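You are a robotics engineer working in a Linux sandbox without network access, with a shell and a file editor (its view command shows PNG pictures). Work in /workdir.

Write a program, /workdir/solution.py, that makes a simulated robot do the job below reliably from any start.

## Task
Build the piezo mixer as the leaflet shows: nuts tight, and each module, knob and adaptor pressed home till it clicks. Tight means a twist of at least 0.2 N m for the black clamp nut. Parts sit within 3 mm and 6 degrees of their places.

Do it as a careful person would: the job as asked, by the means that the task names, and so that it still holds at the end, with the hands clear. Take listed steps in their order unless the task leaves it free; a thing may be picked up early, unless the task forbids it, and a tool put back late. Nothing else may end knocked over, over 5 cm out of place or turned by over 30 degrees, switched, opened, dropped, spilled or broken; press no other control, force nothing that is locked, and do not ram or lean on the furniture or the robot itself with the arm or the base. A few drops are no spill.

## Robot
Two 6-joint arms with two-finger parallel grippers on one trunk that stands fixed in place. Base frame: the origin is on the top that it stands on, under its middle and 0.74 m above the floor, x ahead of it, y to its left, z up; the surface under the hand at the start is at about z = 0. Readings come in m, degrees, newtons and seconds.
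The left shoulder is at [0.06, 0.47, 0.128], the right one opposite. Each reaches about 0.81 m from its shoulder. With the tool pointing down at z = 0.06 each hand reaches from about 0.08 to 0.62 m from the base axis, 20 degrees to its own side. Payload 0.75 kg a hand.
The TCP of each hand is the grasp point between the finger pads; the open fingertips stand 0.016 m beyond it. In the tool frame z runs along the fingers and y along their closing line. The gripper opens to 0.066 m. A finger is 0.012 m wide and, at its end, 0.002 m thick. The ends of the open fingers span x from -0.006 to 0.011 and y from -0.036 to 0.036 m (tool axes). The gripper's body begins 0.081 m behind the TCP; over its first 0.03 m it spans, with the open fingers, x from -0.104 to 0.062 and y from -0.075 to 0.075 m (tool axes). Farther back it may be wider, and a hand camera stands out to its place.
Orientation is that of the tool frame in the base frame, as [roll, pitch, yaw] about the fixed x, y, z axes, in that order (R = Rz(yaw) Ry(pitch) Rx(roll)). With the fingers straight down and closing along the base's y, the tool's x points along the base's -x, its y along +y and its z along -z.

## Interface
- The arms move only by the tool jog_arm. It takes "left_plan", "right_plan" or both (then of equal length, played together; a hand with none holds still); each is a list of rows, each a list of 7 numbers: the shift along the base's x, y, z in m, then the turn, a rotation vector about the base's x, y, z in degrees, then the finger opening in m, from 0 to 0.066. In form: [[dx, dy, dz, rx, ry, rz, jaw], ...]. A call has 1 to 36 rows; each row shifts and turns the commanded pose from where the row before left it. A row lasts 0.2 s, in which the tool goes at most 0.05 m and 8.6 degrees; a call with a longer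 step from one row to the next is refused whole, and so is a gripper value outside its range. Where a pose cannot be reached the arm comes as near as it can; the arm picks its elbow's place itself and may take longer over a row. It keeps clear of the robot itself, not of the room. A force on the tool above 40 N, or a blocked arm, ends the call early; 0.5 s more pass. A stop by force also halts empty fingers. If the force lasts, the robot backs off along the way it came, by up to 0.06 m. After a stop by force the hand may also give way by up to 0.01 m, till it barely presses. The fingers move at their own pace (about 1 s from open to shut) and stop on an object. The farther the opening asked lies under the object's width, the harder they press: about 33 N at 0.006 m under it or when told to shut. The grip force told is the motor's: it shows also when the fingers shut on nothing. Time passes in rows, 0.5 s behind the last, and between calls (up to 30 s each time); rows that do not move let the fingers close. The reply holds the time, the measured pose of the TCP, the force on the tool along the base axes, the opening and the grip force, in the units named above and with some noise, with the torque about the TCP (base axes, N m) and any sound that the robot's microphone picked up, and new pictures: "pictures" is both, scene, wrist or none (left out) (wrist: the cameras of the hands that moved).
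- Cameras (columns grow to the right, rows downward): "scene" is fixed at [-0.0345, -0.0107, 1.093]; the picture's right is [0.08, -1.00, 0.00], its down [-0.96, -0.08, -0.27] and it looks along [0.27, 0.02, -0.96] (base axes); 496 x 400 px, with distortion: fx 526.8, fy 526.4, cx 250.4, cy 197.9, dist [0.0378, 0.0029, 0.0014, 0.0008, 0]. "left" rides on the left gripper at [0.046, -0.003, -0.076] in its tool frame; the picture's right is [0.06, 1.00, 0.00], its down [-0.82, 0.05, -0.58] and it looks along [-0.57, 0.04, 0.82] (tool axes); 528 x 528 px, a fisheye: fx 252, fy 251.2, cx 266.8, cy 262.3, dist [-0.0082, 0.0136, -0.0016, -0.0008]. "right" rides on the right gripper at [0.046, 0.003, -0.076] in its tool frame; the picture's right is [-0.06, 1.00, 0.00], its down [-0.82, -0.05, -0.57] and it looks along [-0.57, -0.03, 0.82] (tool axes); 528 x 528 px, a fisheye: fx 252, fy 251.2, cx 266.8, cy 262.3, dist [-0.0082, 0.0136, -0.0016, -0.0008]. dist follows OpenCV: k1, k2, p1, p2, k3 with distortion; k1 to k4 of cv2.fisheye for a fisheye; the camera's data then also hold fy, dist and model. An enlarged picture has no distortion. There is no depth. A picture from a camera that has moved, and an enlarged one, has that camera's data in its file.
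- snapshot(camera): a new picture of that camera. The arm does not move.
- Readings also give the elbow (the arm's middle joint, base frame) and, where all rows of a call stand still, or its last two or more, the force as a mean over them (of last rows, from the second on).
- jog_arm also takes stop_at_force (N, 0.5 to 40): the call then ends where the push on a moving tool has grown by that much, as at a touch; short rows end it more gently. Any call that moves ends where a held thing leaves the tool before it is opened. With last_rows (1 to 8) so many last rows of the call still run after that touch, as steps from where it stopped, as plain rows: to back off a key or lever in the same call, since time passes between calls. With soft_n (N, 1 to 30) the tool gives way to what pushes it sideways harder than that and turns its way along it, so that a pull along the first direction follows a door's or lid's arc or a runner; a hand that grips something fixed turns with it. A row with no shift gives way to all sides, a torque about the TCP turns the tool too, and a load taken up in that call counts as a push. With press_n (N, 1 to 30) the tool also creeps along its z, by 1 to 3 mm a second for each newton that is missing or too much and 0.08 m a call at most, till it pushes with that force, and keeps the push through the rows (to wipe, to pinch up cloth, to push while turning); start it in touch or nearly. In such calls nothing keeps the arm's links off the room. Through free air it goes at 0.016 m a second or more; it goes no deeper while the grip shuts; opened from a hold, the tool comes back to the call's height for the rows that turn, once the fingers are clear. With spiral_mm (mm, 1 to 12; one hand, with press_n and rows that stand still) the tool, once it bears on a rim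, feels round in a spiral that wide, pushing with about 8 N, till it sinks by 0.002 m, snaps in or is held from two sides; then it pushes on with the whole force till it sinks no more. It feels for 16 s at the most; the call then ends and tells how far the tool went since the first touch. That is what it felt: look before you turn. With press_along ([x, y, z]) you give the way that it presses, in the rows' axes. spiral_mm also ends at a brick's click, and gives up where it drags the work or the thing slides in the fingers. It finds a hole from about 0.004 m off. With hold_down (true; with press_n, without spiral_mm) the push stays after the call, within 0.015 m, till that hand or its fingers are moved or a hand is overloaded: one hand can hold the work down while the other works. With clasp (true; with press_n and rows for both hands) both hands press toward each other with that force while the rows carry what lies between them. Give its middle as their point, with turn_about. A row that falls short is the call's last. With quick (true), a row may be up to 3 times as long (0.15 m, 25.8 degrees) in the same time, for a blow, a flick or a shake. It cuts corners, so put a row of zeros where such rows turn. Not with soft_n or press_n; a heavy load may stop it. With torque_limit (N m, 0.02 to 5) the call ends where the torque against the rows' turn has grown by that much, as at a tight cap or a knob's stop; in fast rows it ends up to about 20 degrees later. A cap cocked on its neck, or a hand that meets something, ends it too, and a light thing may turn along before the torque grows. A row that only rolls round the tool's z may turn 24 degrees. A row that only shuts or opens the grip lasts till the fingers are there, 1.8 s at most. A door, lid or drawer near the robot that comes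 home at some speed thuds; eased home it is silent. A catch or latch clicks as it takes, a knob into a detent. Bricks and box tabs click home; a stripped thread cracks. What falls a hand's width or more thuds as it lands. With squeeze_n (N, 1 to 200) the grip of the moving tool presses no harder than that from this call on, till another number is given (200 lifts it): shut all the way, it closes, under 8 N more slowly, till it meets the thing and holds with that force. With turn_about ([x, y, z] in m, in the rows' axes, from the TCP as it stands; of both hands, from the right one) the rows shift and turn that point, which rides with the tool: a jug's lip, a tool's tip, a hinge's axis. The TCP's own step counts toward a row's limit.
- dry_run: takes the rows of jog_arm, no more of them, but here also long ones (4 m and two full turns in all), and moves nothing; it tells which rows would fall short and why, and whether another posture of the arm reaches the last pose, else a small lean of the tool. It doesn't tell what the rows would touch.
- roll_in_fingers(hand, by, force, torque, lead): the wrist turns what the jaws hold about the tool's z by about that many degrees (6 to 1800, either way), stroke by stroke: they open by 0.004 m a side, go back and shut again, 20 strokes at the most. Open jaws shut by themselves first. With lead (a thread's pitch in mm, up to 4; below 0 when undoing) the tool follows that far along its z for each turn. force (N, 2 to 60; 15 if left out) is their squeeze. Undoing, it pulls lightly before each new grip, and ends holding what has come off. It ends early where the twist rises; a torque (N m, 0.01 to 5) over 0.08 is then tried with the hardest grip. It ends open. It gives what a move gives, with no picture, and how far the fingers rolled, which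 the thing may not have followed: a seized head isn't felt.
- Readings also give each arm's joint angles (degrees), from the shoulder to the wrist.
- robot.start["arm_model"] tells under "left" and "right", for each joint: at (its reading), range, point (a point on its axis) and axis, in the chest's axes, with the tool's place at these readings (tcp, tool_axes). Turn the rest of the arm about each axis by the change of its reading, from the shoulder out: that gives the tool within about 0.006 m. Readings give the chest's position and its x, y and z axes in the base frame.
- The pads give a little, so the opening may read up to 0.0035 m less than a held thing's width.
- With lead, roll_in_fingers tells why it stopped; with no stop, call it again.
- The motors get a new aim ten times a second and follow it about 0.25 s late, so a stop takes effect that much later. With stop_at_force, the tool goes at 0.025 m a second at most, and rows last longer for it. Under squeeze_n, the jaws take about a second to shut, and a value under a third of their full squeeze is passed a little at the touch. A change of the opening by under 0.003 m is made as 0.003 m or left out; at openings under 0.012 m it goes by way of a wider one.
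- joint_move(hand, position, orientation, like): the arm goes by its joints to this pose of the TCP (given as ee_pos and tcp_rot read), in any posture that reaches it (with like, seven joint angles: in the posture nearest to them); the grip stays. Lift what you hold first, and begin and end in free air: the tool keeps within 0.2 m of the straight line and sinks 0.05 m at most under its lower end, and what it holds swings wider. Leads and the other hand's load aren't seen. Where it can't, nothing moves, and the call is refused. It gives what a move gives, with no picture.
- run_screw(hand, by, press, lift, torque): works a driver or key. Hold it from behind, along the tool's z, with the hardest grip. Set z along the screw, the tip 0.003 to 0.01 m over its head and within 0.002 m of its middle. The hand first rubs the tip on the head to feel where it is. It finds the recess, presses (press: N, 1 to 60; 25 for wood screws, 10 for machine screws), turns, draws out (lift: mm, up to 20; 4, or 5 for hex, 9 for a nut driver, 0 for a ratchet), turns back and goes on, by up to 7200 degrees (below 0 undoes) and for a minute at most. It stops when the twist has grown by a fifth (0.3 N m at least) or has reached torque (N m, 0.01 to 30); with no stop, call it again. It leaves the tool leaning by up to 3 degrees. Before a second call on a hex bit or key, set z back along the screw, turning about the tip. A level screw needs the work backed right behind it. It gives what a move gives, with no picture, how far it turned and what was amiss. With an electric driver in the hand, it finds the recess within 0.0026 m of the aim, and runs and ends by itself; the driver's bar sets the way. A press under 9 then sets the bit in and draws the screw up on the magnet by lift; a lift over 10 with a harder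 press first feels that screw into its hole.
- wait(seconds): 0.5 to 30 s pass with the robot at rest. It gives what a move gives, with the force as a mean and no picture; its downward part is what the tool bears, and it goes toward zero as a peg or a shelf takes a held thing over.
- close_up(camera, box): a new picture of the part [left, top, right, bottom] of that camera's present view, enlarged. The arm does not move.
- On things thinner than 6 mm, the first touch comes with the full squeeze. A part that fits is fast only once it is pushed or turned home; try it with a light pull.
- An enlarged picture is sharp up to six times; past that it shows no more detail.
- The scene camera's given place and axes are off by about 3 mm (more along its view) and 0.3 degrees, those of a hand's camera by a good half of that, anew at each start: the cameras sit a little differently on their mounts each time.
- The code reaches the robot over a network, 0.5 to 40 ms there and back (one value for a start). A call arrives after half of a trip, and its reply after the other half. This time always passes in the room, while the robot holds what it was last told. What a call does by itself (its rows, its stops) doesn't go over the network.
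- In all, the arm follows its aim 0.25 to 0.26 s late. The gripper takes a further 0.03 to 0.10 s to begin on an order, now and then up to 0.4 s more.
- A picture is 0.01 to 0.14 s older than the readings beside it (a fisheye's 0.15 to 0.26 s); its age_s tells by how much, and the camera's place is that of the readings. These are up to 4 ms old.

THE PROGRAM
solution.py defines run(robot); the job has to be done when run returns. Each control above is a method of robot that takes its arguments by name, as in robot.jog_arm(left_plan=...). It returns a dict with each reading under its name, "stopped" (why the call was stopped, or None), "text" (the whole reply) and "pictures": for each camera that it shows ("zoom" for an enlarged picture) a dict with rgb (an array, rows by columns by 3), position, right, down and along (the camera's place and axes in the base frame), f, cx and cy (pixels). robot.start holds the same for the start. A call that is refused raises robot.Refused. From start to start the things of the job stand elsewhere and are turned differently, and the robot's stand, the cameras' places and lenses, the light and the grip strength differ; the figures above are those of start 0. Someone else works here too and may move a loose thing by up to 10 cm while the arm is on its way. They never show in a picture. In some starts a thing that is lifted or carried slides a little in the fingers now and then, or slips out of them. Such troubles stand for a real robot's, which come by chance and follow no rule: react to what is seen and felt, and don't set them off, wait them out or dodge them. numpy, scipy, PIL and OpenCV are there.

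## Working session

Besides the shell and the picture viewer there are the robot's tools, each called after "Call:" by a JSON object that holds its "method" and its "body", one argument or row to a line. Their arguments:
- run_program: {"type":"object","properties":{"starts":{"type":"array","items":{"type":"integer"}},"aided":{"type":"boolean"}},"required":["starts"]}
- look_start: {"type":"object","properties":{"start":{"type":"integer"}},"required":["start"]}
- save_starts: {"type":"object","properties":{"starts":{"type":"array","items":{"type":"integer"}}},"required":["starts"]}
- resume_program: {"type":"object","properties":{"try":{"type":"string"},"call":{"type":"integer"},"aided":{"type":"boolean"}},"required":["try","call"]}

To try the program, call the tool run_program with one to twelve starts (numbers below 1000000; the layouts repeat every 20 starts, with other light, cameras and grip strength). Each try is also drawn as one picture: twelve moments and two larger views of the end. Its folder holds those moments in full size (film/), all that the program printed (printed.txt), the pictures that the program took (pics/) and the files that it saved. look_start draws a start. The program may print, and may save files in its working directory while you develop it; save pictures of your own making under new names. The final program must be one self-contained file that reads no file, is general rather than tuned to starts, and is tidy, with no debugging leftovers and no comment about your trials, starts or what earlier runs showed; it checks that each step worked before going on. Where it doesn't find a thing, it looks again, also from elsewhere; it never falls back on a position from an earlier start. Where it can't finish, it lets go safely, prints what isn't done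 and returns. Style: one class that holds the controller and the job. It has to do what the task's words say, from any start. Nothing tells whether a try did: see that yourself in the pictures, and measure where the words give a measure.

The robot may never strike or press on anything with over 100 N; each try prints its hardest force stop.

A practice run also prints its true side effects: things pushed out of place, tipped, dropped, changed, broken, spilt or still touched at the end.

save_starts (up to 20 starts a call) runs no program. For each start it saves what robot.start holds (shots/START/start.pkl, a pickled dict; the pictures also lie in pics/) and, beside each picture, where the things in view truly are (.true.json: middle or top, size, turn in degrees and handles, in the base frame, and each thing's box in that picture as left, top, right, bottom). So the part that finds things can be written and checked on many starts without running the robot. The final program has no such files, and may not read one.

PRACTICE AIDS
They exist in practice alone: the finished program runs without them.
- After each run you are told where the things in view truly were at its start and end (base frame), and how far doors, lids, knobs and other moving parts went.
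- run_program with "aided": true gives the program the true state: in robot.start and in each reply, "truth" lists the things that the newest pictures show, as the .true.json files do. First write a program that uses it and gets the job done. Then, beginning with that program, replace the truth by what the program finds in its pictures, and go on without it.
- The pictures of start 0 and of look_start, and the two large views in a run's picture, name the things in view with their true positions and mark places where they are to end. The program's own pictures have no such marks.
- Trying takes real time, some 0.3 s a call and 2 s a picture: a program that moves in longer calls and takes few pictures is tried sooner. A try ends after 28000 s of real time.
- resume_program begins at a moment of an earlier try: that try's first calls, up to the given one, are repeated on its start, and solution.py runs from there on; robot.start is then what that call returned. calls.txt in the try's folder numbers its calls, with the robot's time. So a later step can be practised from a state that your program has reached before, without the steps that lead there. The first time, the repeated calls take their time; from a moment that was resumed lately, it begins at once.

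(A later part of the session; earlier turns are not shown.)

```bash
cd /workdir && for s in 314 341 343 350 313 338; do echo == $s; grep -E "^\[[0-9]+\] (seated .*(knob|adaptor)|pressed)|^Trying.*(knob|adaptor|force)" runs/045_start$s/log.txt | awk '/knob|adaptor/{f=1} f' | sed -E 's/ d \[[^]]*\]//; s/\[ *[0-9.]+ +-?[0-9.]+ +[0-9.]+ *\] tilt/tilt/' | cut -c1-130 | head -40; done
```

```text
== 314
[1302] seated white knob 0.82/84 tilt 1 yaw 1 [ 0.19  0.25  0.   -0.   -0.48 -0.  ] [0.   0.03 0.05 0.  ]
[1331] seated green knob 0.77/70 tilt 0 yaw 1 [-0.15 -0.34  1.64 -0.05  0.32  0.  ] [0.   0.   0.89 0.  ]
[1343] pressed [-0.9   0.53  1.26  0.08 -0.21 -0.02] F [0.7 0.7 7. ] gap 0.0 True
[1347] seated green knob 0.78/70 tilt 1 yaw 1 [ 0.02 -0.02  0.17 -0.2  -0.08  0.  ] [0.   0.   0.89 0.  ]
[1379] seated blue knob 0.82/68 tilt 0 yaw 1 [-0.2   0.24 -2.3  -0.2  -0.16  0.  ] [0.   0.   0.   0.73]
[1393] pressed [-0.34 -0.54  2.92 -0.02  0.    0.04] F [-1.9  4.3  5.9] gap 0.0 True
[1397] seated blue knob 0.83/81 tilt 0 yaw 1 [ 0.26  0.05 -0.46 -0.15 -0.2  -0.  ] [0.   0.   0.   0.73]
[1427] seated yellow knob 0.84/90 tilt 1 yaw 1 [ 0.14 -0.04  1.14 -0.27 -0.27  0.  ] [0.   1.23 0.   0.  ]
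[1438] pressed [ 0.35  0.04  1.2   0.06  0.08 -0.24] F [-3.   4.9  2.5] gap 0.0 True
[1442] seated yellow knob 0.85/93 tilt 1 yaw 1 [ 0.28 -0.17  0.16 -0.19 -0.27  0.  ] [0.   1.23 0.   0.  ]
[1497] seated red knob 0.84/89 tilt 1 yaw 1 [ 0.16  0.1   1.62 -0.21  0.    0.  ] [1.15 0.   0.   0.  ]
[1506] pressed [-0.11 -0.44  1.46 -0.05 -0.02 -0.14] F [-2.3  3.5  4.6] gap 0.0 True
[1510] seated red knob 0.82/80 tilt 1 yaw 1 [ 0.08 -0.08  0.35 -0.2   0.03  0.  ] [1.15 0.   0.   0.  ]
[1541] seated adaptor 0.83/63 tilt 1 yaw 1 [-0.14  0.25 11.86  0.53  0.03 -0.  ] [0. 0. 0. 0.]
[1555] pressed [-1.4  -0.05 10.97  0.1  -0.01 -0.02] F [0.1 0.9 6.2] gap 0.0 True
[1559] seated adaptor 0.82/60 tilt 1 yaw 1 [-0.05  0.23  1.16  0.4   0.35 -0.  ] [0. 0. 0. 0.]
[1586] seated adaptor 0.81/56 tilt 1 yaw 1 [-0.07  0.15 11.04  0.44 -0.04 -0.  ] [0. 0. 0. 0.]
[1601] pressed [-1.11 -1.53 10.17  0.1  -0.01  0.08] F [-1.5 -2.9  2.2] gap 0.0 True
[1605] seated adaptor 0.84/66 tilt 0 yaw 1 [ 0.14  0.57  1.38  0.12  0.66 -0.  ] [0. 0. 0. 0.]
[1635] seated adaptor 0.84/67 tilt 1 yaw 1 [ 0.06  0.04 11.28 -0.45 -0.26  0.01] [0. 0. 0. 0.]
[1649] pressed [-0.35  0.22 10.54 -0.36 -0.13 -0.25] F [ 0.  -0.2  7.3] gap 0.0 True
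[1653] seated adaptor 0.80/57 tilt 0 yaw 1 [ 0.07  0.26  1.14  0.26  1.41 -0.  ] [0. 0. 0. 0.]
[1684] seated adaptor 0.82/65 tilt 2 yaw 1 [-0.35 -0.13 13.7  -0.32 -0.63  0.  ] [0. 0. 0. 0.]
[1699] pressed [-0.23  0.1  13.63 -0.23 -0.11  0.09] F [-1.3  3.6  2.1] gap 0.0 True
[1703] seated adaptor 0.79/54 tilt 0 yaw 1 [-0.18 -0.02  0.97  0.04  0.36  0.  ] [0. 0. 0. 0.]
== 341
[1296] seated red knob 0.85/95 tilt 1 yaw -0 [-0.1  -0.06  0.12 -0.47 -0.45  0.  ] [1.07 0.   0.   0.  ]
[1311] pressed [ 0.56 -0.77  1.49  0.2  -0.01  0.2 ] F [ 0.  -0.1 10.3] gap 0.0 True
[1315] seated red knob 0.86/91 tilt 1 yaw -1 [ 0.01 -0.18 -0.14 -0.27 -0.26  0.  ] [1.07 0.   0.   0.  ]
[1350] seated white knob 0.84/87 tilt 1 yaw -0 [ 0.15  0.19  1.43  0.32 -0.13 -0.  ] [0.   0.06 0.02 0.01]
[1361] pressed [-0.55 -1.22  0.89  0.11 -0.1   0.11] F [ 0.3 -0.3  7.1] gap 0.0 True
[1365] seated white knob 0.84/83 tilt 0 yaw -0 [ 0.03  0.04  0.38 -0.15  0.67 -0.  ] [0.   0.06 0.02 0.01]
[1394] seated green knob 0.83/85 tilt 0 yaw -0 [ 0.02  0.09  1.53 -0.02  0.44 -0.  ] [0.   0.   0.98 0.  ]
[1403] pressed [-0.34  0.09  0.84 -0.09 -0.1   0.11] F [-0.4 -0.8  4.9] gap 0.0 True
[1407] seated green knob 0.85/93 tilt 1 yaw -0 [ 0.25  0.13 -0.16 -0.01  0.11  0.  ] [0.   0.   0.98 0.  ]
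[1433] seated yellow knob 0.84/89 tilt 1 yaw -0 [ 0.21  0.05  1.23 -0.23 -0.14  0.  ] [0.  1.2 0.  0. ]
[1446] pressed [ 1.1  -0.18  1.13  0.   -0.    0.1 ] F [-1.9  3.3  4.9] gap 0.0 True
[1450] seated yellow knob 0.85/93 tilt 1 yaw -0 [ 0.17 -0.05 -0.01 -0.2  -0.22  0.  ] [0.  1.2 0.  0. ]
[1485] seated blue knob 0.80/75 tilt 1 yaw -0 [ 0.12  0.05  0.02 -0.11 -0.03  0.  ] [0.   0.   0.   0.87]
[1512] seated adaptor 0.84/67 tilt 0 yaw -0 [-0.11  0.35 10.88  0.37  0.28 -0.  ] [0. 0. 0. 0.]
[1523] pressed [ 0.42 -0.41  9.8  -0.09 -0.2   0.01] F [-2.6 -7.6 -1.7] gap 0.0 True
[1527] seated adaptor 0.84/66 tilt 1 yaw -0 [-0.04  0.1   1.16  0.52  0.02 -0.  ] [0. 0. 0. 0.]
[1559] seated adaptor 0.82/61 tilt 0 yaw -0 [ 0.06  0.47  9.59 -0.24  0.38  0.  ] [0. 0. 0. 0.]
[1570] pressed [-0.03 -0.89  9.11 -0.1   0.1  -0.09] F [1.  1.7 7.8] gap 0.0 True
[1574] seated adaptor 0.81/55 tilt 0 yaw -0 [-0.13  0.19  1.58  0.24  0.08 -0.  ] [0. 0. 0. 0.]
[1608] seated adaptor 0.84/62 tilt 0 yaw -0 [ 0.24  0.37 10.33  0.02  0.3  -0.  ] [0. 0. 0. 0.]
[1622] pressed [-1.41 -0.6  10.2   0.1   0.    0.12] F [-1.8 -3.9  1.2] gap 0.0 True
[1626] seated adaptor 0.81/60 tilt 0 yaw -0 [ 0.11  0.19  1.68 -0.01  0.09 -0.  ] [0. 0. 0. 0.]
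[1657] seated adaptor 0.84/66 tilt 1 yaw -0 [ 0.08  0.04 12.41 -0.57 -0.37  0.  ] [0. 0. 0. 0.]
[1673] pressed [-0.6   0.02 12.48 -0.2   0.1   0.1 ] F [-0.3  0.3 10.1] gap 0.0 True
[1677] seated adaptor 0.82/55 tilt 0 yaw -0 [ 0.36 -0.14  1.06 -0.21  0.21  0.  ] [0. 0. 0. 0.]
== 343
[1208] seated white knob 0.80/74 tilt 1 yaw -1 [ 0.51  0.37  1.22  0.3  -0.16 -0.  ] [0.   0.06 0.02 0.  ]
[1218] pressed [ 0.4  -0.47  1.23 -0.06 -0.1  -0.  ] F [ 0.4 -0.7  9.2] gap 0.0 True
[1222] seated white knob 0.82/78 tilt 1 yaw -1 [ 0.33  0.13 -0.55  0.53 -0.21 -0.  ] [0.   0.06 0.02 0.  ]
Trying again: the knob is not where it had been.
[1266] seated red knob 0.85/95 tilt 1 yaw -1 [ 0.15 -0.06  1.2  -0.13  0.13  0.  ] [0.99 0.   0.   0.  ]
[1278] pressed [-0.39 -0.43  1.03  0.12 -0.18 -0.14] F [-1.2  2.1  6.5] gap 0.0 True
[1282] seated red knob 0.87/102 tilt 1 yaw -1 [ 0.23 -0.15 -0.31 -0.15  0.14  0.  ] [0.99 0.   0.   0.  ]
[1313] seated green knob 0.83/84 tilt 1 yaw -1 [ 0.11 -0.15  0.2   0.16  0.43 -0.  ] [0.   0.   0.77 0.  ]
[1324] pressed [-1.3   0.14  1.35 -0.19 -0.3  -0.01] F [-3.6 -4.7  1.4] gap 0.0 True
[1328] seated green knob 0.86/93 tilt 1 yaw -1 [ 0.23 -0.02 -0.09 -0.01  0.4   0.  ] [0.   0.   0.77 0.  ]
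[1358] seated yellow knob 0.85/85 tilt 0 yaw -1 [-0.24  0.19  0.2  -0.25  0.55  0.  ] [0.   1.32 0.   0.  ]
[1368] pressed [-0.55  0.45  1.14 -0.1  -0.11  0.07] F [-0.8  1.9  8.1] gap 0.0 True
[1372] seated yellow knob 0.86/87 tilt 0 yaw -1 [-0.18 -0.12  0.14 -0.1   0.55  0.  ] [0.   1.32 0.   0.  ]
[1405] seated blue knob 0.83/83 tilt 1 yaw -1 [ 0.19 -0.28  2.15 -0.62 -0.02  0.  ] [0.   0.   0.   0.82]
[1414] pressed [ 1.14 -0.33  1.16  0.08  0.39  0.2 ] F [-0.8 -1.3  9.4] gap 0.0 True
[1418] seated blue knob 0.82/84 tilt 0 yaw -1 [ 0.28 -0.26 -0.26 -0.49  0.02  0.  ] [0.   0.   0.   0.82]
[1448] seated adaptor 0.81/56 tilt 1 yaw -1 [ 0.05 -0.42  9.27  0.1   0.05 -0.  ] [0. 0. 0. 0.]
[1460] pressed [-1.19  0.19  8.94 -0.08 -0.4  -0.07] F [-2.6  6.2  1.1] gap 0.0 True
[1464] seated adaptor 0.83/63 tilt 0 yaw -1 [ 0.15 -0.24  1.1   0.04  0.25 -0.  ] [0. 0. 0. 0.]
[1497] seated adaptor 0.84/66 tilt 1 yaw -1 [ 0.01  0.12 19.14  0.54 -0.4  -0.  ] [0. 0. 0. 0.]
[1509] pressed [ 0.27 -0.09 18.83  0.01  0.01 -0.17] F [ 0.2  1.5 11.5] gap 0.0 True
[1513] seated adaptor 0.81/56 tilt 1 yaw -1 [-0.09  0.16  1.44  0.39  0.11 -0.  ] [0. 0. 0. 0.]
[1543] seated adaptor 0.84/62 tilt 1 yaw -1 [-0.06 -0.   18.82  1.05 -0.41 -0.  ] [0. 0. 0. 0.]
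[1558] pressed [-1.06  0.17 18.68  0.11 -0.1  -0.14] F [1.5 1.5 8. ] gap 0.0 True
[1562] seated adaptor 0.80/58 tilt 1 yaw -1 [-0.26  0.07  1.31  0.56 -0.22 -0.  ] [0. 0. 0. 0.]
[1594] seated adaptor 0.84/65 tilt 0 yaw -1 [ 0.02 -0.43  9.18  0.12 -0.05 -0.  ] [0. 0. 0. 0.]
[1605] pressed [ 0.66 -0.54  8.83  0.11  0.4   0.  ] F [-3.   4.8  0.1] gap 0.0 True
[1609] seated adaptor 0.85/57 tilt 0 yaw -1 [ 0.07 -0.28 -0.66  0.05 -0.04 -0.  ] [0. 0. 0. 0.]
== 350
[1282] seated blue knob 0.72/57 tilt 0 yaw 0 [ 0.48 -0.19  1.08 -0.08  0.01  0.  ] [0.   0.   0.   0.74]
[1317] seated red knob 0.85/92 tilt 0 yaw 0 [ 0.07 -0.07  1.19 -0.02 -0.01  0.  ] [1.05 0.   0.   0.  ]
[1331] pressed [ 0.05 -0.76  1.13  0.05  0.13 -0.05] F [-1.   0.8  7.6] gap 0.0 True
[1335] seated red knob 0.82/82 tilt 1 yaw 0 [ 0.29 -0.08  0.19 -0.16 -0.16  0.  ] [1.05 0.   0.   0.  ]
[1359] seated yellow knob 0.86/97 tilt 1 yaw 0 [ 0.21  0.04  1.02  0.49  0.17 -0.  ] [0.   1.11 0.   0.  ]
[1369] pressed [-0.03 -0.29  1.03  0.1   0.06  0.06] F [-1.6  3.1  2.8] gap 0.0 True
[1373] seated yellow knob 0.86/98 tilt 0 yaw 0 [ 0.07  0.06  0.04  0.26  0.15 -0.  ] [0.   1.11 0.   0.  ]
[1410] seated white knob 0.83/85 tilt 0 yaw 0 [ 0.07  0.05  0.01 -0.13  0.16  0.  ] [0.   0.1  0.02 0.  ]
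[1442] seated green knob 0.90/86 tilt 0 yaw 0 [-0.13  0.23  1.14  0.03 -0.2  -0.  ] [0.   0.   0.98 0.  ]
[1458] pressed [-1.51 -1.11  1.15  0.26  0.22  0.23] F [ 1.7  1.6 15. ] gap 0.0 True
[1462] seated green knob 0.91/86 tilt 0 yaw 0 [ 0.07  0.08 -0.18 -0.12 -0.13  0.  ] [0.   0.   0.98 0.  ]
[1493] seated adaptor 0.84/67 tilt 1 yaw 1 [ 0.1   0.15 12.69  0.41 -0.24 -0.  ] [0. 0. 0. 0.]
[1507] pressed [ 0.35 -0.97 12.52 -0.08  0.02 -0.01] F [0.7 3.5 9.5] gap 0.0 True
[1511] seated adaptor 0.82/52 tilt 0 yaw 1 [-0.15 -0.24  0.26  0.36 -0.06 -0.  ] [0. 0. 0. 0.]
[1538] seated adaptor 0.86/71 tilt 1 yaw 1 [-0.1   0.02 10.66  0.82 -0.1  -0.  ] [0. 0. 0. 0.]
[1551] pressed [-0.7  -0.32 10.58 -0.04 -0.1   0.17] F [ 0.8  1.  10.8] gap 0.0 True
[1555] seated adaptor 0.82/62 tilt 0 yaw 1 [-0.07  0.22  1.63  0.08 -0.22 -0.  ] [0. 0. 0. 0.]
[1583] seated adaptor 0.83/63 tilt 1 yaw 1 [-0.08  0.11 10.14  0.93  0.01 -0.  ] [0. 0. 0. 0.]
[1598] pressed [-0.55  0.31 10.07 -0.13 -0.21  0.  ] F [-1.  -3.   3.3] gap 0.0 True
[1602] seated adaptor 0.85/65 tilt 1 yaw 1 [-0.09  0.08  1.17  0.56 -0.19 -0.  ] [0. 0. 0. 0.]
[1637] seated adaptor 0.84/68 tilt 1 yaw 0 [ 0.06  0.2   9.63 -1.2  -0.5   0.  ] [0. 0. 0. 0.]
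[1652] pressed [-1.82 -0.41  9.38 -0.13 -0.18 -0.03] F [ 0.   0.6 11.3] gap 0.0 True
[1656] seated adaptor 0.82/53 tilt 0 yaw 0 [ 0.17  0.01  0.99 -0.17 -0.02  0.  ] [0. 0. 0. 0.]
== 313
[1484] seated white knob 0.84/87 tilt 1 yaw -1 [ 0.16 -0.05  1.72  0.12 -0.05 -0.  ] [0.   0.08 0.03 0.  ]
[1496] pressed [-0.29 -0.85  1.83 -0.15  0.24  0.21] F [0.6 1.9 8.9] gap 0.0 True
[1500] seated white knob 0.83/81 tilt 1 yaw -1 [ 0.26  0.15  0.25  0.06 -0.06 -0.  ] [0.   0.08 0.03 0.  ]
[1527] seated yellow knob 0.86/94 tilt 1 yaw -1 [ 0.22 -0.11  1.13 -0.2  -0.01  0.  ] [0.  1.3 0.  0. ]
[1538] pressed [ 0.1   0.03 -0.2  -0.21  0.19  0.07] F [-3.8  5.6 -0.6] gap 0.0 True
[1542] seated yellow knob 0.88/103 tilt 0 yaw -1 [ 0.21 -0.01  0.43 -0.19  0.13  0.  ] [0.  1.3 0.  0. ]
[1569] seated red knob 0.87/94 tilt 1 yaw -1 [ 0.21 -0.19  1.18  0.08  0.01 -0.  ] [0.93 0.   0.   0.  ]
[1579] pressed [ 0.98 -0.09 -0.24 -0.21 -0.01 -0.13] F [-2.   3.9  3.1] gap 0.0 True
[1583] seated red knob 0.88/100 tilt 1 yaw -1 [ 0.22 -0.02  0.29  0.02  0.05 -0.  ] [0.93 0.   0.   0.  ]
[1617] seated blue knob 0.85/70 tilt 0 yaw -1 [-0.22 -0.14  1.81  0.22  0.28  0.  ] [0.   0.   0.   0.66]
[1629] pressed [ 1.74  1.08  0.03 -0.15  0.39  0.18] F [ 0.8 -1.6  3.8] gap 0.0 True
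[1633] seated blue knob 0.87/80 tilt 0 yaw -1 [-0.05 -0.06  0.58  0.05  0.13 -0.  ] [0.   0.   0.   0.66]
[1685] seated green knob 0.82/80 tilt 0 yaw -1 [-0.24  0.43  1.49  0.03  0.29 -0.  ] [0.   0.   1.07 0.  ]
[1698] pressed [-0.08 -0.82  1.87  0.36 -0.06 -0.02] F [ 1.5  4.1 12.5] gap 0.0 True
[1702] seated green knob 0.84/88 tilt 0 yaw -1 [-0.26  0.15 -0.01  0.06  0.36 -0.  ] [0.   0.   1.07 0.  ]
[1733] seated adaptor 0.83/67 tilt 1 yaw -1 [-0.06 -0.29  9.33 -0.42 -0.14  0.  ] [0. 0. 0. 0.]
[1743] pressed [-0.12 -0.13  8.19  0.09  0.   -0.02] F [ 0.6 -0.9  7.9] gap 0.0 True
[1747] seated adaptor 0.82/61 tilt 0 yaw -1 [ 0.04 -0.2   1.12 -0.28 -0.01  0.  ] [0. 0. 0. 0.]
[1775] seated adaptor 0.64/29 tilt 1 yaw -1 [ 0.17  0.19 12.32 -0.89 -0.24  0.  ] [0. 0. 0. 0.]
[1785] pressed [-2.07  0.76 10.9  -0.41 -0.51 -0.23] F [-2.   4.8  3.2] gap 0.0 True
[1789] seated adaptor 0.83/52 tilt 1 yaw -1 [-0.06  0.2   0.49 -0.81 -0.06  0.  ] [0. 0. 0. 0.]
== 338
[1626] seated white knob 0.81/82 tilt 1 yaw -1 [ 0.17  0.14  0.11  0.19 -0.3  -0.  ] [0.   0.01 0.08 0.  ]
[1652] seated green knob 0.82/82 tilt 0 yaw -1 [ 0.14  0.14  0.19 -0.24  0.12  0.  ] [0.   0.   0.94 0.  ]
[1680] seated yellow knob 0.84/87 tilt 1 yaw -1 [ 0.17 -0.14  1.36 -0.19 -0.29  0.  ] [0.   1.19 0.   0.  ]
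[1691] pressed [-0.23  0.14  0.82  0.   -0.2  -0.11] F [ 0.3 -0.4  3.7] gap 0.0 True
[1695] seated yellow knob 0.85/86 tilt 1 yaw -1 [ 0.26 -0.14 -0.02 -0.18 -0.24  0.  ] [0.   1.19 0.   0.  ]
[1726] seated blue knob 0.79/74 tilt 0 yaw -1 [ 0.24 -0.66  1.36  0.21 -0.01 -0.  ] [0.   0.   0.   0.75]
[1736] pressed [-1.18 -0.08 -1.15  0.   -0.1  -0.  ] F [0.2 0.5 5.3] gap 0.0 True
[1740] seated blue knob 0.79/80 tilt 1 yaw -1 [ 0.24 -0.42  0.   -0.45  0.01  0.  ] [0.   0.   0.   0.75]
Trying again: the knob is not where it had been.
```

```bash
cd /workdir && for s in 313 314 332 338 341 343 346 350; do echo == $s; awk '/^TRIAL 0/{f=1} /clamp nut/{f=0} f' runs/045_start$s/log.txt | grep -E "^(TRIAL|RESULT|Trying)|\] (nudge|lay|seated)" | sed -E 's/ d \[[^]]*\]//; s/F \[[^]]*\] gap.*//' | cut -c1-120 | awk '/^TRIAL/{printf "\n%s: ", $3} /nudge/{printf "N "} /lay/{printf "L "} /seated/{printf "S(%s) ", $5} /^Trying/{printf "<%s> ", substr($0,19,28)} /^RESULT/{printf "-> %s", $NF}'; echo; done
```

```text
== 313

1.2: L S(0.87/227) -> 47
1.8: N <locking bar did not go in.> L S(0.83/130) -> 66
2.5: N <locking bar did not go in.> L S(0.82/128) -> 59
3.5: L L S(0.72/84) <locking bar is not quite hom> L L S(0.88/243) -> 130
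1.5: N <locking bar did not go in.> L S(0.80/116) -> 59
5: N <locking bar did not go in.> N <locking bar did not go in.> L S(0.89/245) -> 123
== 314

1.2: L S(0.90/162) -> 46
1.8: N L L S(0.90/255) -> 46
2.5: L S(0.88/231) -> 49
3.5: N <locking bar did not go in.> N L L S(0.81/147) <locking bar is not quite hom> N <locking bar did not go in.> N <locking bar did not go in.> N L S(0.81/123) -> 179
1.5: L S(0.89/234) -> 49
5: N <locking bar did not go in.> N L S(0.78/166) -> 74
== 332

1.2: N L S(0.88/242) -> 46
1.8: N <locking bar did not go in.> L L S(0.79/111) -> 65
2.5: L S(0.90/177) -> 39
3.5: L L S(0.49/28) <locking bar is not quite hom> <fingers did not close well o> <fingers did not close well o> <fingers did not close well o> <fingers did not close well o> <fingers did not close well o> <fingers did not close well o> <locking bar is not where it > <fingers met something on the> <fingers met something on the> <fingers met something on the> <fingers met something on the> <fingers met something on the> 
== 338

1.2: N L S(0.88/242) -> 47
1.8: L S(0.90/179) -> 38
2.5: N <locking bar did not go in.> N L S(0.84/135) -> 65
3.5: N L L S(0.42/18) <locking bar is not quite hom> L S(0.87/235) -> 98
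1.5: L S(0.88/169) -> 41
5: N <locking bar did not go in.> N <locking bar did not go in.> N <locking bar did not go in.> N L S(0.83/193) -> 153
== 341

1.2: N <locking bar did not go in.> L S(0.83/204) -> 65
1.8: L S(0.87/157) -> 41
2.5: L L S(0.35/10) <locking bar is not quite hom> L S(0.91/271) -> 103
3.5: N <locking bar did not go in.> L S(0.75/106) -> 62
1.5: L S(0.89/164) -> 44
5: N <locking bar did not go in.> L L S(0.78/116) -> 61
== 343

1.2: L L S(0.87/168) <locking bar is not quite hom> L S(0.82/196) -> 99
1.8: L S(0.90/251) -> 42
2.5: L L S(0.89/252) <locking bar is not quite hom> L S(0.76/102) -> 88
3.5: N <locking bar did not go in.> L S(0.86/225) -> 73
1.5: N L S(0.90/257) -> 46
5: L L S(0.24/5) <locking bar is not quite hom> L S(0.81/120) -> 89
== 346

1.2: <fingers did not close well o> L L S(0.69/121) <locking bar is not quite hom> N L L S(0.85/196) -> 123
1.8: L S(0.87/199) -> 48
2.5: L S(0.89/236) -> 50
3.5: L S(0.83/202) -> 48
1.5: L S(0.91/250) -> 48
5: N <locking bar did not go in.> L S(0.28/6) <locking bar is not quite hom> <fingers met something on the> <fingers did not close well o> <fingers did not close well o> <fingers did not close well o> <fingers did not close well o> <fingers did not close well o> <fingers did not close well o> <fingers did not close well o> <fingers did not close well o> <fingers did not close well o> <fingers did not close well o> 
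== 350

1.2: L S(0.89/232) -> 39
1.8: L S(0.88/160) -> 46
2.5: N L L S(0.86/149) -> 51
3.5: L L S(0.81/121) -> 50
1.5: L S(0.81/122) -> 42
5: N <locking bar did not go in.> N <locking bar did not go in.> L L S(0.83/195) -> 118
```

```bash
cd /workdir && awk '/^TRIAL 3/{f=1} f' runs/045_start332/log.txt | grep -v "^==" | cut -c1-200 | head -50; echo; awk '/^TRIAL 5/{f=1} f' runs/045_start346/log.txt | grep -v "^==" | cut -c1-200 | head -64
```

```text
TRIAL 3 3.5
[886] move locking bar right w14 tilt 0->0 cost 16 only
[890] near locking bar 0.89/173 [380.  -40.1  60.5] tilt 0 yaw 1 d [-0.64 -0.14 -1.   -0.25 -0.08  0.  ]
[891] console 0.53 [-0.05 -0.22 -0.48  0.02 -0.07 -0.08]
[896] at [ 0.11 -0.25 -0.24 -0.14  0.03 -0.1 ] F [2.3 1.7 1.5] gap 21.2
[898] shut [ 0.71 -0.85  0.43 -0.05  0.23 -0.1 ] F [-1.7 -2.7 -0.3] gap 13.1
[901] held locking bar 0.90/115 [379.2 -39.7 108.2] tilt 0 yaw 1 d [-1.2   1.92 -0.58  0.49 -0.01  0.11] 0.86/98 0.90/115
[901] move locking bar right w14 tilt 0->0 cost 17 only
[904] held locking bar 0.84/101 [379.5 -40.9 110.4] tilt 0 yaw 1 d [-0.25 -0.02 -0.04  0.02 -0.01 -0.  ] 0.84/101 0.85/103
[905] console 0.54 [ 0.01  0.33  0.1  -0.03 -0.   -0.02]
[909] held locking bar 0.90/111 [381.  -41.2 100.4] tilt 0 yaw 1 d [ 0.11 -0.2  -0.11 -0.15 -0.02 -0.03] 0.90/111 0.90/112
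[910] console 0.57 [-0.13 -0.18 -0.18  0.01  0.08  0.13]
INJECT [ 2.8   1.95 -0.06]
[913] over [-0.12 -0.17 -0.46  0.23 -0.28 -0.12] F [1.4 1.6 0.5] gap 13.1
[914] in [-0.66 -0.87 -2.77  0.23 -0.18 -0.15] F [1.  2.5 9.3] gap 13.1
[915] deep [ -1.15  -1.27 -15.69   1.08  -1.44  -0.35] F [-5.2 -5.7 15.8] gap 13.3
[918] lay [ 0.21  0.18 25.64 -0.01  0.08  0.15] F [-6.5 -8.1 -2.1] gap 13.1
[921] eased [ -3.24  -3.76 -12.  ] F [6.5 7.6 9.8] gap 13.3
[924] lay [ 0.35  0.42 25.45  0.28 -0.13  0.18] F [0.3 1.8 6.3] gap 13.3
[927] eased [ -1.64  -1.56 -12.  ] F [ 4.3  4.5 11. ] gap 13.1
[927] home [-0.09 -0.22 25.45 -0.01  0.08  0.16] F [ 4.3  4.5 11. ] gap 13.1 False
[930] console 0.45 [ 1.13 -2.38  1.54  0.1  -0.03 -0.11]
[932] seated locking bar 0.49/28 [384.  -40.4  57.2] tilt 0 yaw 1 d [  0.86  -2.16 -29.16  -0.27  -0.08  -0.3 ] [-0.39 -0.02 -5.25 -0.38  0.02 -0.04] [0. 0. 0. 0.]
Trying again: the locking bar is not quite home.
[933] move locking bar right w14 tilt 0->0 cost 14 only
[938] near locking bar 0.55/68 [392.1 -44.1  78.8] tilt 1 yaw 1 d [ 8.77 -5.89 -7.56 -0.74 -1.46 -0.36]
[939] console 0.53 [-3.81  0.59 -2.46 -0.1  -0.08 -0.22]
[942] at [-0.72 -0.49 -1.36  0.18 -0.1  -0.13] F [0.6 1.6 2.8] gap 28.3
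[945] shut [-1.44 -1.23  0.66  0.29 -0.3  -0.15] F [2.9 2.9 1.3] gap 0.0
Trying again: the fingers did not close well on the locking bar.
[947] move locking bar right w14 tilt 1->0 cost 15 only
[951] near locking bar 0.62/70 [392.4 -37.6  78.6] tilt 1 yaw 1 d [ 0.43  6.48 -0.17  0.62  0.28  0.08]
[952] console 0.57 [-0.26  0.02  0.17  0.29  0.03  0.11]
[956] at [-0.42 -0.45 -3.21  0.08 -0.17  0.28] F [1.  2.2 3.1] gap 28.1
[959] shut [-0.72 -0.56  1.49  0.18 -0.27  0.24] F [3.2 3.9 1.6] gap 0.0
Trying again: the fingers did not close well on the locking bar.
[961] move locking bar right w14 tilt 1->1 cost 15 only
[966] near locking bar 0.48/39 [395.4 -45.3  74.3] tilt 0 yaw 1 d [ 2.81 -7.8  -4.31 -0.12  0.79 -0.06]
[967] console 0.61 [ 1.31 -0.56  0.71 -0.08  0.01  0.03]
[972] at [-0.13  0.4  -0.99 -0.1  -0.13 -0.29] F [0.7 1.  2.3] gap 28.1
[974] shut [-0.22 -0.71  1.31  0.   -0.12 -0.32] F [-0.2  0.6  0.6] gap 0.0
Trying again: the fingers did not close well on the locking bar.
[976] move locking bar right w14 tilt 0->0 cost 16 only
[980] near locking bar 0.64/69 [395.6 -53.3  71.5] tilt 0 yaw 1 d [ 0.08 -7.94 -2.82  0.08 -0.18 -0.  ]
[981] console 0.63 [-0.24 -0.01  0.04 -0.19 -0.12  0.18]
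[986] at [-0.32  0.41  0.52 -0.03  0.12 -0.06] F [1.3 2.2 2.7] gap 28.1
[988] shut [-0.21 -0.08 -0.47 -0.04  0.22 -0.06] F [2.1 4.1 0.9] gap 0.0
Trying again: the fingers did not close well on the locking bar.
[990] move locking bar right w14 tilt 0->0 cost 15 only
[995] near locking bar 0.58/68 [396.2 -43.9  70. ] tilt 1 yaw 1 d [ 0.73  9.39 -1.55 -0.34 -0.54  0.23]

TRIAL 5 5
[890] move locking bar right w14 tilt 10->10 cost 24 only
[898] near locking bar 0.89/257 [424.4   9.7  59. ] tilt 1 yaw -0 d [-1.98  0.69 -1.99  0.88 -0.2  -0.1 ]
[899] console 0.65 [-1.3   0.37 -0.95  0.07  0.05 -0.11]
[902] at [ 0.05 -0.55 -1.41  0.03  0.25  0.03] F [1.  0.5 3. ] gap 24.1
[905] shut [ 1.41 -1.15  0.97  0.04  0.35  0.13] F [3.2 0.6 0.5] gap 13.3
[909] held locking bar 0.84/103 [422.5   9.2 110.4] tilt 1 yaw -0 d [-1.17  0.26  0.45 -0.39 -0.01  0.01] 0.84/103 0.84/100
[909] move locking bar right w14 tilt 9->10 cost 30 only
[913] held locking bar 0.84/102 [424.2   8.2 111.1] tilt 1 yaw -0 d [-0.04  0.21  0.02 -0.1   0.01  0.02] 0.84/102 0.85/103
[914] console 0.61 [ 0.57 -0.05 -0.11  0.12  0.03  0.01]
[919] held locking bar 0.84/101 [425.1  10.1  96.5] tilt 1 yaw -0 d [ 0.14  0.27  0.18 -0.02 -0.   -0.14] 0.84/101 0.85/104
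[920] console 0.62 [-0.09 -0.03  0.05  0.11  0.07 -0.01]
INJECT [ 4.87 -0.1  -0.07]
[928] over [-0.77 -1.47 -0.46  0.04 -0.18 -0.17] F [-2.8 -3.6 -0.9] gap 13.3
[929] in [-1.14 -1.18 -3.7   0.39 -0.47  0.02] F [ 6.   5.  10.2] gap 13.3
[932] eased [ -0.6   -1.12 -12.  ] F [1.7 3.  2.1] gap 13.3
[932] nudge [ -5.96  -1.89 -27.16   0.08  -0.28   0.02] F [1.7 3.  2.1] gap 13.3
Trying again: the locking bar did not go in.
[933] move locking bar right w14 tilt 11->10 cost 39 [144.8  10.9  12. ] tilt 0 yaw 0
[938] held locking bar 0.81/100 [143.7  12.2  66.3] tilt 0 yaw -0 d [-0.28  0.06 -0.56  0.14 -0.01 -0.17] 0.81/100 0.81/103
[946] down [144.31  12.11  11.31] F [-0.9 -0.9  7.9] gap 13.3
[948] move locking bar left w14 tilt 10->10 cost 22 only
[956] near locking bar 0.84/219 [146.1   8.5  10.2] tilt 1 yaw 0 d [ 1.78 -3.6  -1.1  -1.35  0.18  0.02]
[958] at [ 0.18 -0.79 -1.25 -0.14  0.07  0.09] F [-0.3  0.1  2.2] gap 21.3
[961] shut [ 0.18 -0.81 -0.74 -0.04 -0.03  0.09] F [-0.7  1.4  2.2] gap 13.3
[965] held locking bar 0.80/114 [144.4  10.2  60.8] tilt 1 yaw 0 d [ 0.28  0.81  0.61  0.01 -0.04  0.09] 0.80/114 0.82/118
[965] move locking bar left w14 tilt 11->10 cost 18 only
[970] held locking bar 0.83/123 [430.1   9.6 109.2] tilt 1 yaw -1 d [-0.04  0.15  0.75  0.36 -0.04  0.02] 0.83/123 0.85/126
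[971] console 0.50 [ 4.   -0.41 -0.   -0.01 -0.02  0.23]
[976] held locking bar 0.77/100 [435.   10.3  97.7] tilt 1 yaw -0 d [ 0.45 -0.02  0.27  0.07 -0.02  0.01] 0.77/100 0.80/110
[977] console 0.50 [ 0.29  0.06  0.48 -0.03 -0.06 -0.17]
[985] over [-0.99  0.18  0.05 -0.01 -0.04 -0.19] F [ 1.3 -0.2  0.1] gap 13.3
[986] in [-0.73  0.04  1.52 -0.08  0.06 -0.58] F [ 4.4 -3.7  4.6] gap 13.3
[987] deep [-3.43  0.43 -9.73 -0.53 -0.45 -0.39] F [ 4.  -3.4 16.1] gap 13.3
[995] lay [ 1.44 -0.9  -0.27 -0.36 -0.34  0.25] F [-3.1  5.4 -0.6] gap 13.3
[995] home [ 1.44 -0.9  -0.27 -0.36 -0.34  0.25] F [-3.1  5.4 -0.6] gap 13.3 False
[998] console 0.70 [-6.27  0.05  1.52 -0.11 -0.07  0.08]
[1001] seated locking bar 0.28/6 [428.6   9.1  90.9] tilt 0 yaw -0 d [-7.58  1.02 30.75  0.39  0.27 -0.13] [-0.02  0.18 28.91  0.14 -0.    0.04] [0. 0. 0. 0.]
Trying again: the locking bar is not quite home.
[1002] move locking bar right w14 tilt 10->10 cost 25 only
[1011] near locking bar 0.57/37 [439.6   2.   49.3] tilt 1 yaw -0 d [  3.46  -5.81 -10.88  -0.8   -0.33  -0.13]
[1012] console 0.56 [-1.25  0.38 -0.43 -0.01  0.1  -0.04]
[1017] at [ 1.61  0.03 -6.94 -0.48  0.5  -0.23] F [-1.6 -2.2  9.6] gap 21.3
Trying again: the fingers met something on their way to the locking bar.
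[1023] middle  0.39/45 [517.6  -9.1  27.5] tilt 0 yaw -0 d 
[1025] middle  0.49/91 [533.5  39.3  26.8] tilt 0 yaw 1 d 
[1027] middle  0.42/58 [526.2  29.1  26.3] tilt 0 yaw -0 d 
[1030] socket locking bar 0.57/107 [427.1   8.5  70.7] tilt 6 yaw -0 d [ 1.35 -0.33 10.85 -1.64  5.69  0.24]
[1030] move locking bar left w14 tilt 13->10 cost 21 only
[1038] near locking bar 0.60/54 [426.4   7.4  68.9] tilt 6 yaw -0 d [-0.49 -1.06 -1.92 -1.11 -0.02 -0.25]
[1039] console 0.49 [ 0.89  0.03  2.08  0.08  0.05 -0.07]
[1043] at [ 1.24 -0.74 -2.22  0.47  0.2  -0.22] F [ 1.2 -0.7  2.9] gap 28.3
[1046] shut [ 2.67 -0.67 -2.68  0.92  0.4  -0.01] F [-2.5  2.2 -0.1] gap 0.0
Trying again: the fingers did not close well on the locking bar.
[1048] move locking bar left w14 tilt 23->20 cost 28 only
[1052] near locking bar 0.53/35 [427.5  10.8  77.5] tilt 5 yaw -0 d [ 0.23  2.92  8.9   2.71 -0.68 -0.05]
[1053] console 0.60 [-0.78 -0.28 -1.42 -0.08 -0.3   0.06]
[1058] at [-1.4  -0.21 -0.75  0.19 -0.01  0.01] F [-2.4  3.1  1.4] gap 28.0
[1060] shut [-2.17  0.59 -0.52 -0.21 -0.12  0.01] F [-5.4  5.6 -2.2] gap 0.0
Trying again: the fingers did not close well on the locking bar.
[1062] move locking bar left w14 tilt 21->20 cost 28 only
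[1067] near locking bar 0.49/43 [427.9  12.6  81.4] tilt 5 yaw -0 d [ 0.08  1.87  3.87  2.08 -0.17  0.04]
[1068] console 0.48 [ 2.41 -0.05  0.13 -0.06 -0.04 -0.14]
[1072] at [-0.33 -1.26 -1.44  0.04 -0.09 -0.3 ] F [-0.8  1.   1.5] gap 28.0
```

```bash
cd /workdir && ls runs/045_start346 | grep -E "^v0?9(7|9|8)|^v100" | head -30; cat m.py; cat harness.py | head -80
```

```text
v0970_held.jpg
v0971_console.jpg
v0976_held.jpg
v0977_console.jpg
v0998_console.jpg
v1001_seated.jpg
import sys,glob; sys.path.insert(0,'/workdir')
from dbg import *
d=sorted(glob.glob('/workdir/runs/'+sys.argv[1]+'*'))[-1]
f=[x for a in (sys.argv[2] if len(sys.argv)>2 else 'v*').split(',') for x in sorted(glob.glob(d+'/'+a+'.jpg')+glob.glob(d+'/'+a+'.png'))]
sl=eval('np.s_['+sys.argv[3]+']') if len(sys.argv)>3 else slice(None)
f=f[sl][:20]; n=min(len(f),4 if len(f)<=12 else 5)
mont([cv2.imread(x)[...,::-1] for x in f],n=n,scale=float(sys.argv[4]) if len(sys.argv)>4 else min(1,3/n))
print([x.split('/')[-1] for x in f])
import sys; sys.path.insert(0,'/workdir/src')
import pickle, re, numpy as np, cv2
from geo import *
np.set_printoptions(precision=2,suppress=True,linewidth=200)
class Stop(Exception): pass
class Tap:
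    calls=1500; secs=3700
    def __init__(s,robot,n=0): s._r=robot; s.n=n; s.start=robot.start; s.Refused=robot.Refused; s.loud=False; s.last=None; s.lastn=-1
    def __getattr__(s,name):
        f=getattr(s._r,name)
        def g(**k):
            if s.n>s.calls or s.last and s.last['t']>s.secs: print('Giving up: CAP'); raise Stop()
            r=f(**k); s.n+=1; s.last=r if 't' in r else s.last; s.lastn=s.n if 't' in r else s.lastn
            if s.loud and name!='close_up' or r.get('stopped') or 'heard' in r['text'] or 'out of reach' in r['text']: print(f'[{s.n}]',name,{a:b for a,b in k.items() if 'plan' not in a},brief(r))
            return r
        return g
def brief(r):
    return ' | '.join(l for l in r['text'].split('\n') if not re.match(r'(left|right)(_| joints allow)|chest|t:|pictures|truth',l))[:700]
def save(c,name):
    r=c.robot; c.robot=None; pickle.dump((r.n,c),open(f'ck_{name}.pkl','wb')); c.robot=r; print('checkpoint',name,r.n)
def load(robot,path,cls):
    n,c=pickle.load(open('/workdir/runs/'+path,'rb')); c.__class__=cls; c.robot=Tap(robot,n); return c
def truth(robot,name):
    t=robot.start['truth']; t=t if isinstance(t,list) else t['things']
    return [x for x in t if name in x['name']]
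count=[0]
def show(view,items,tag=''):
    im=view.rgb.copy(); back=inverse(view.pose)
    for k,(solid,frame,others) in enumerate(items):
        e=visible_edges(view,solid,back@frame,[(s,back@f) for s,f in others])
        if len(e):
            for p in project(view,carry(back@frame,e[:,:3])): cv2.circle(im,tuple(int(round(x*16)) for x in p),14,[(255,0,255),(255,128,0),(0,255,255)][k%3],-1,cv2.LINE_AA,4)
    cv2.putText(im,tag,(30,20),0,0.6,(255,0,255),2)
    cv2.imwrite(f'v{count[0]:04d}_{tag.split()[0] if tag else ""}.jpg',im[...,::-1]); count[0]+=1
```

```bash
cd /workdir && python m.py 045_start346 'v0970*,v0971*,v0976*,v0977*,v0998*,v1001*' : 0.8
```

```text
['v0970_held.jpg', 'v0971_console.jpg', 'v0976_held.jpg', 'v0977_console.jpg', 'v0998_console.jpg', 'v1001_seated.jpg']
```

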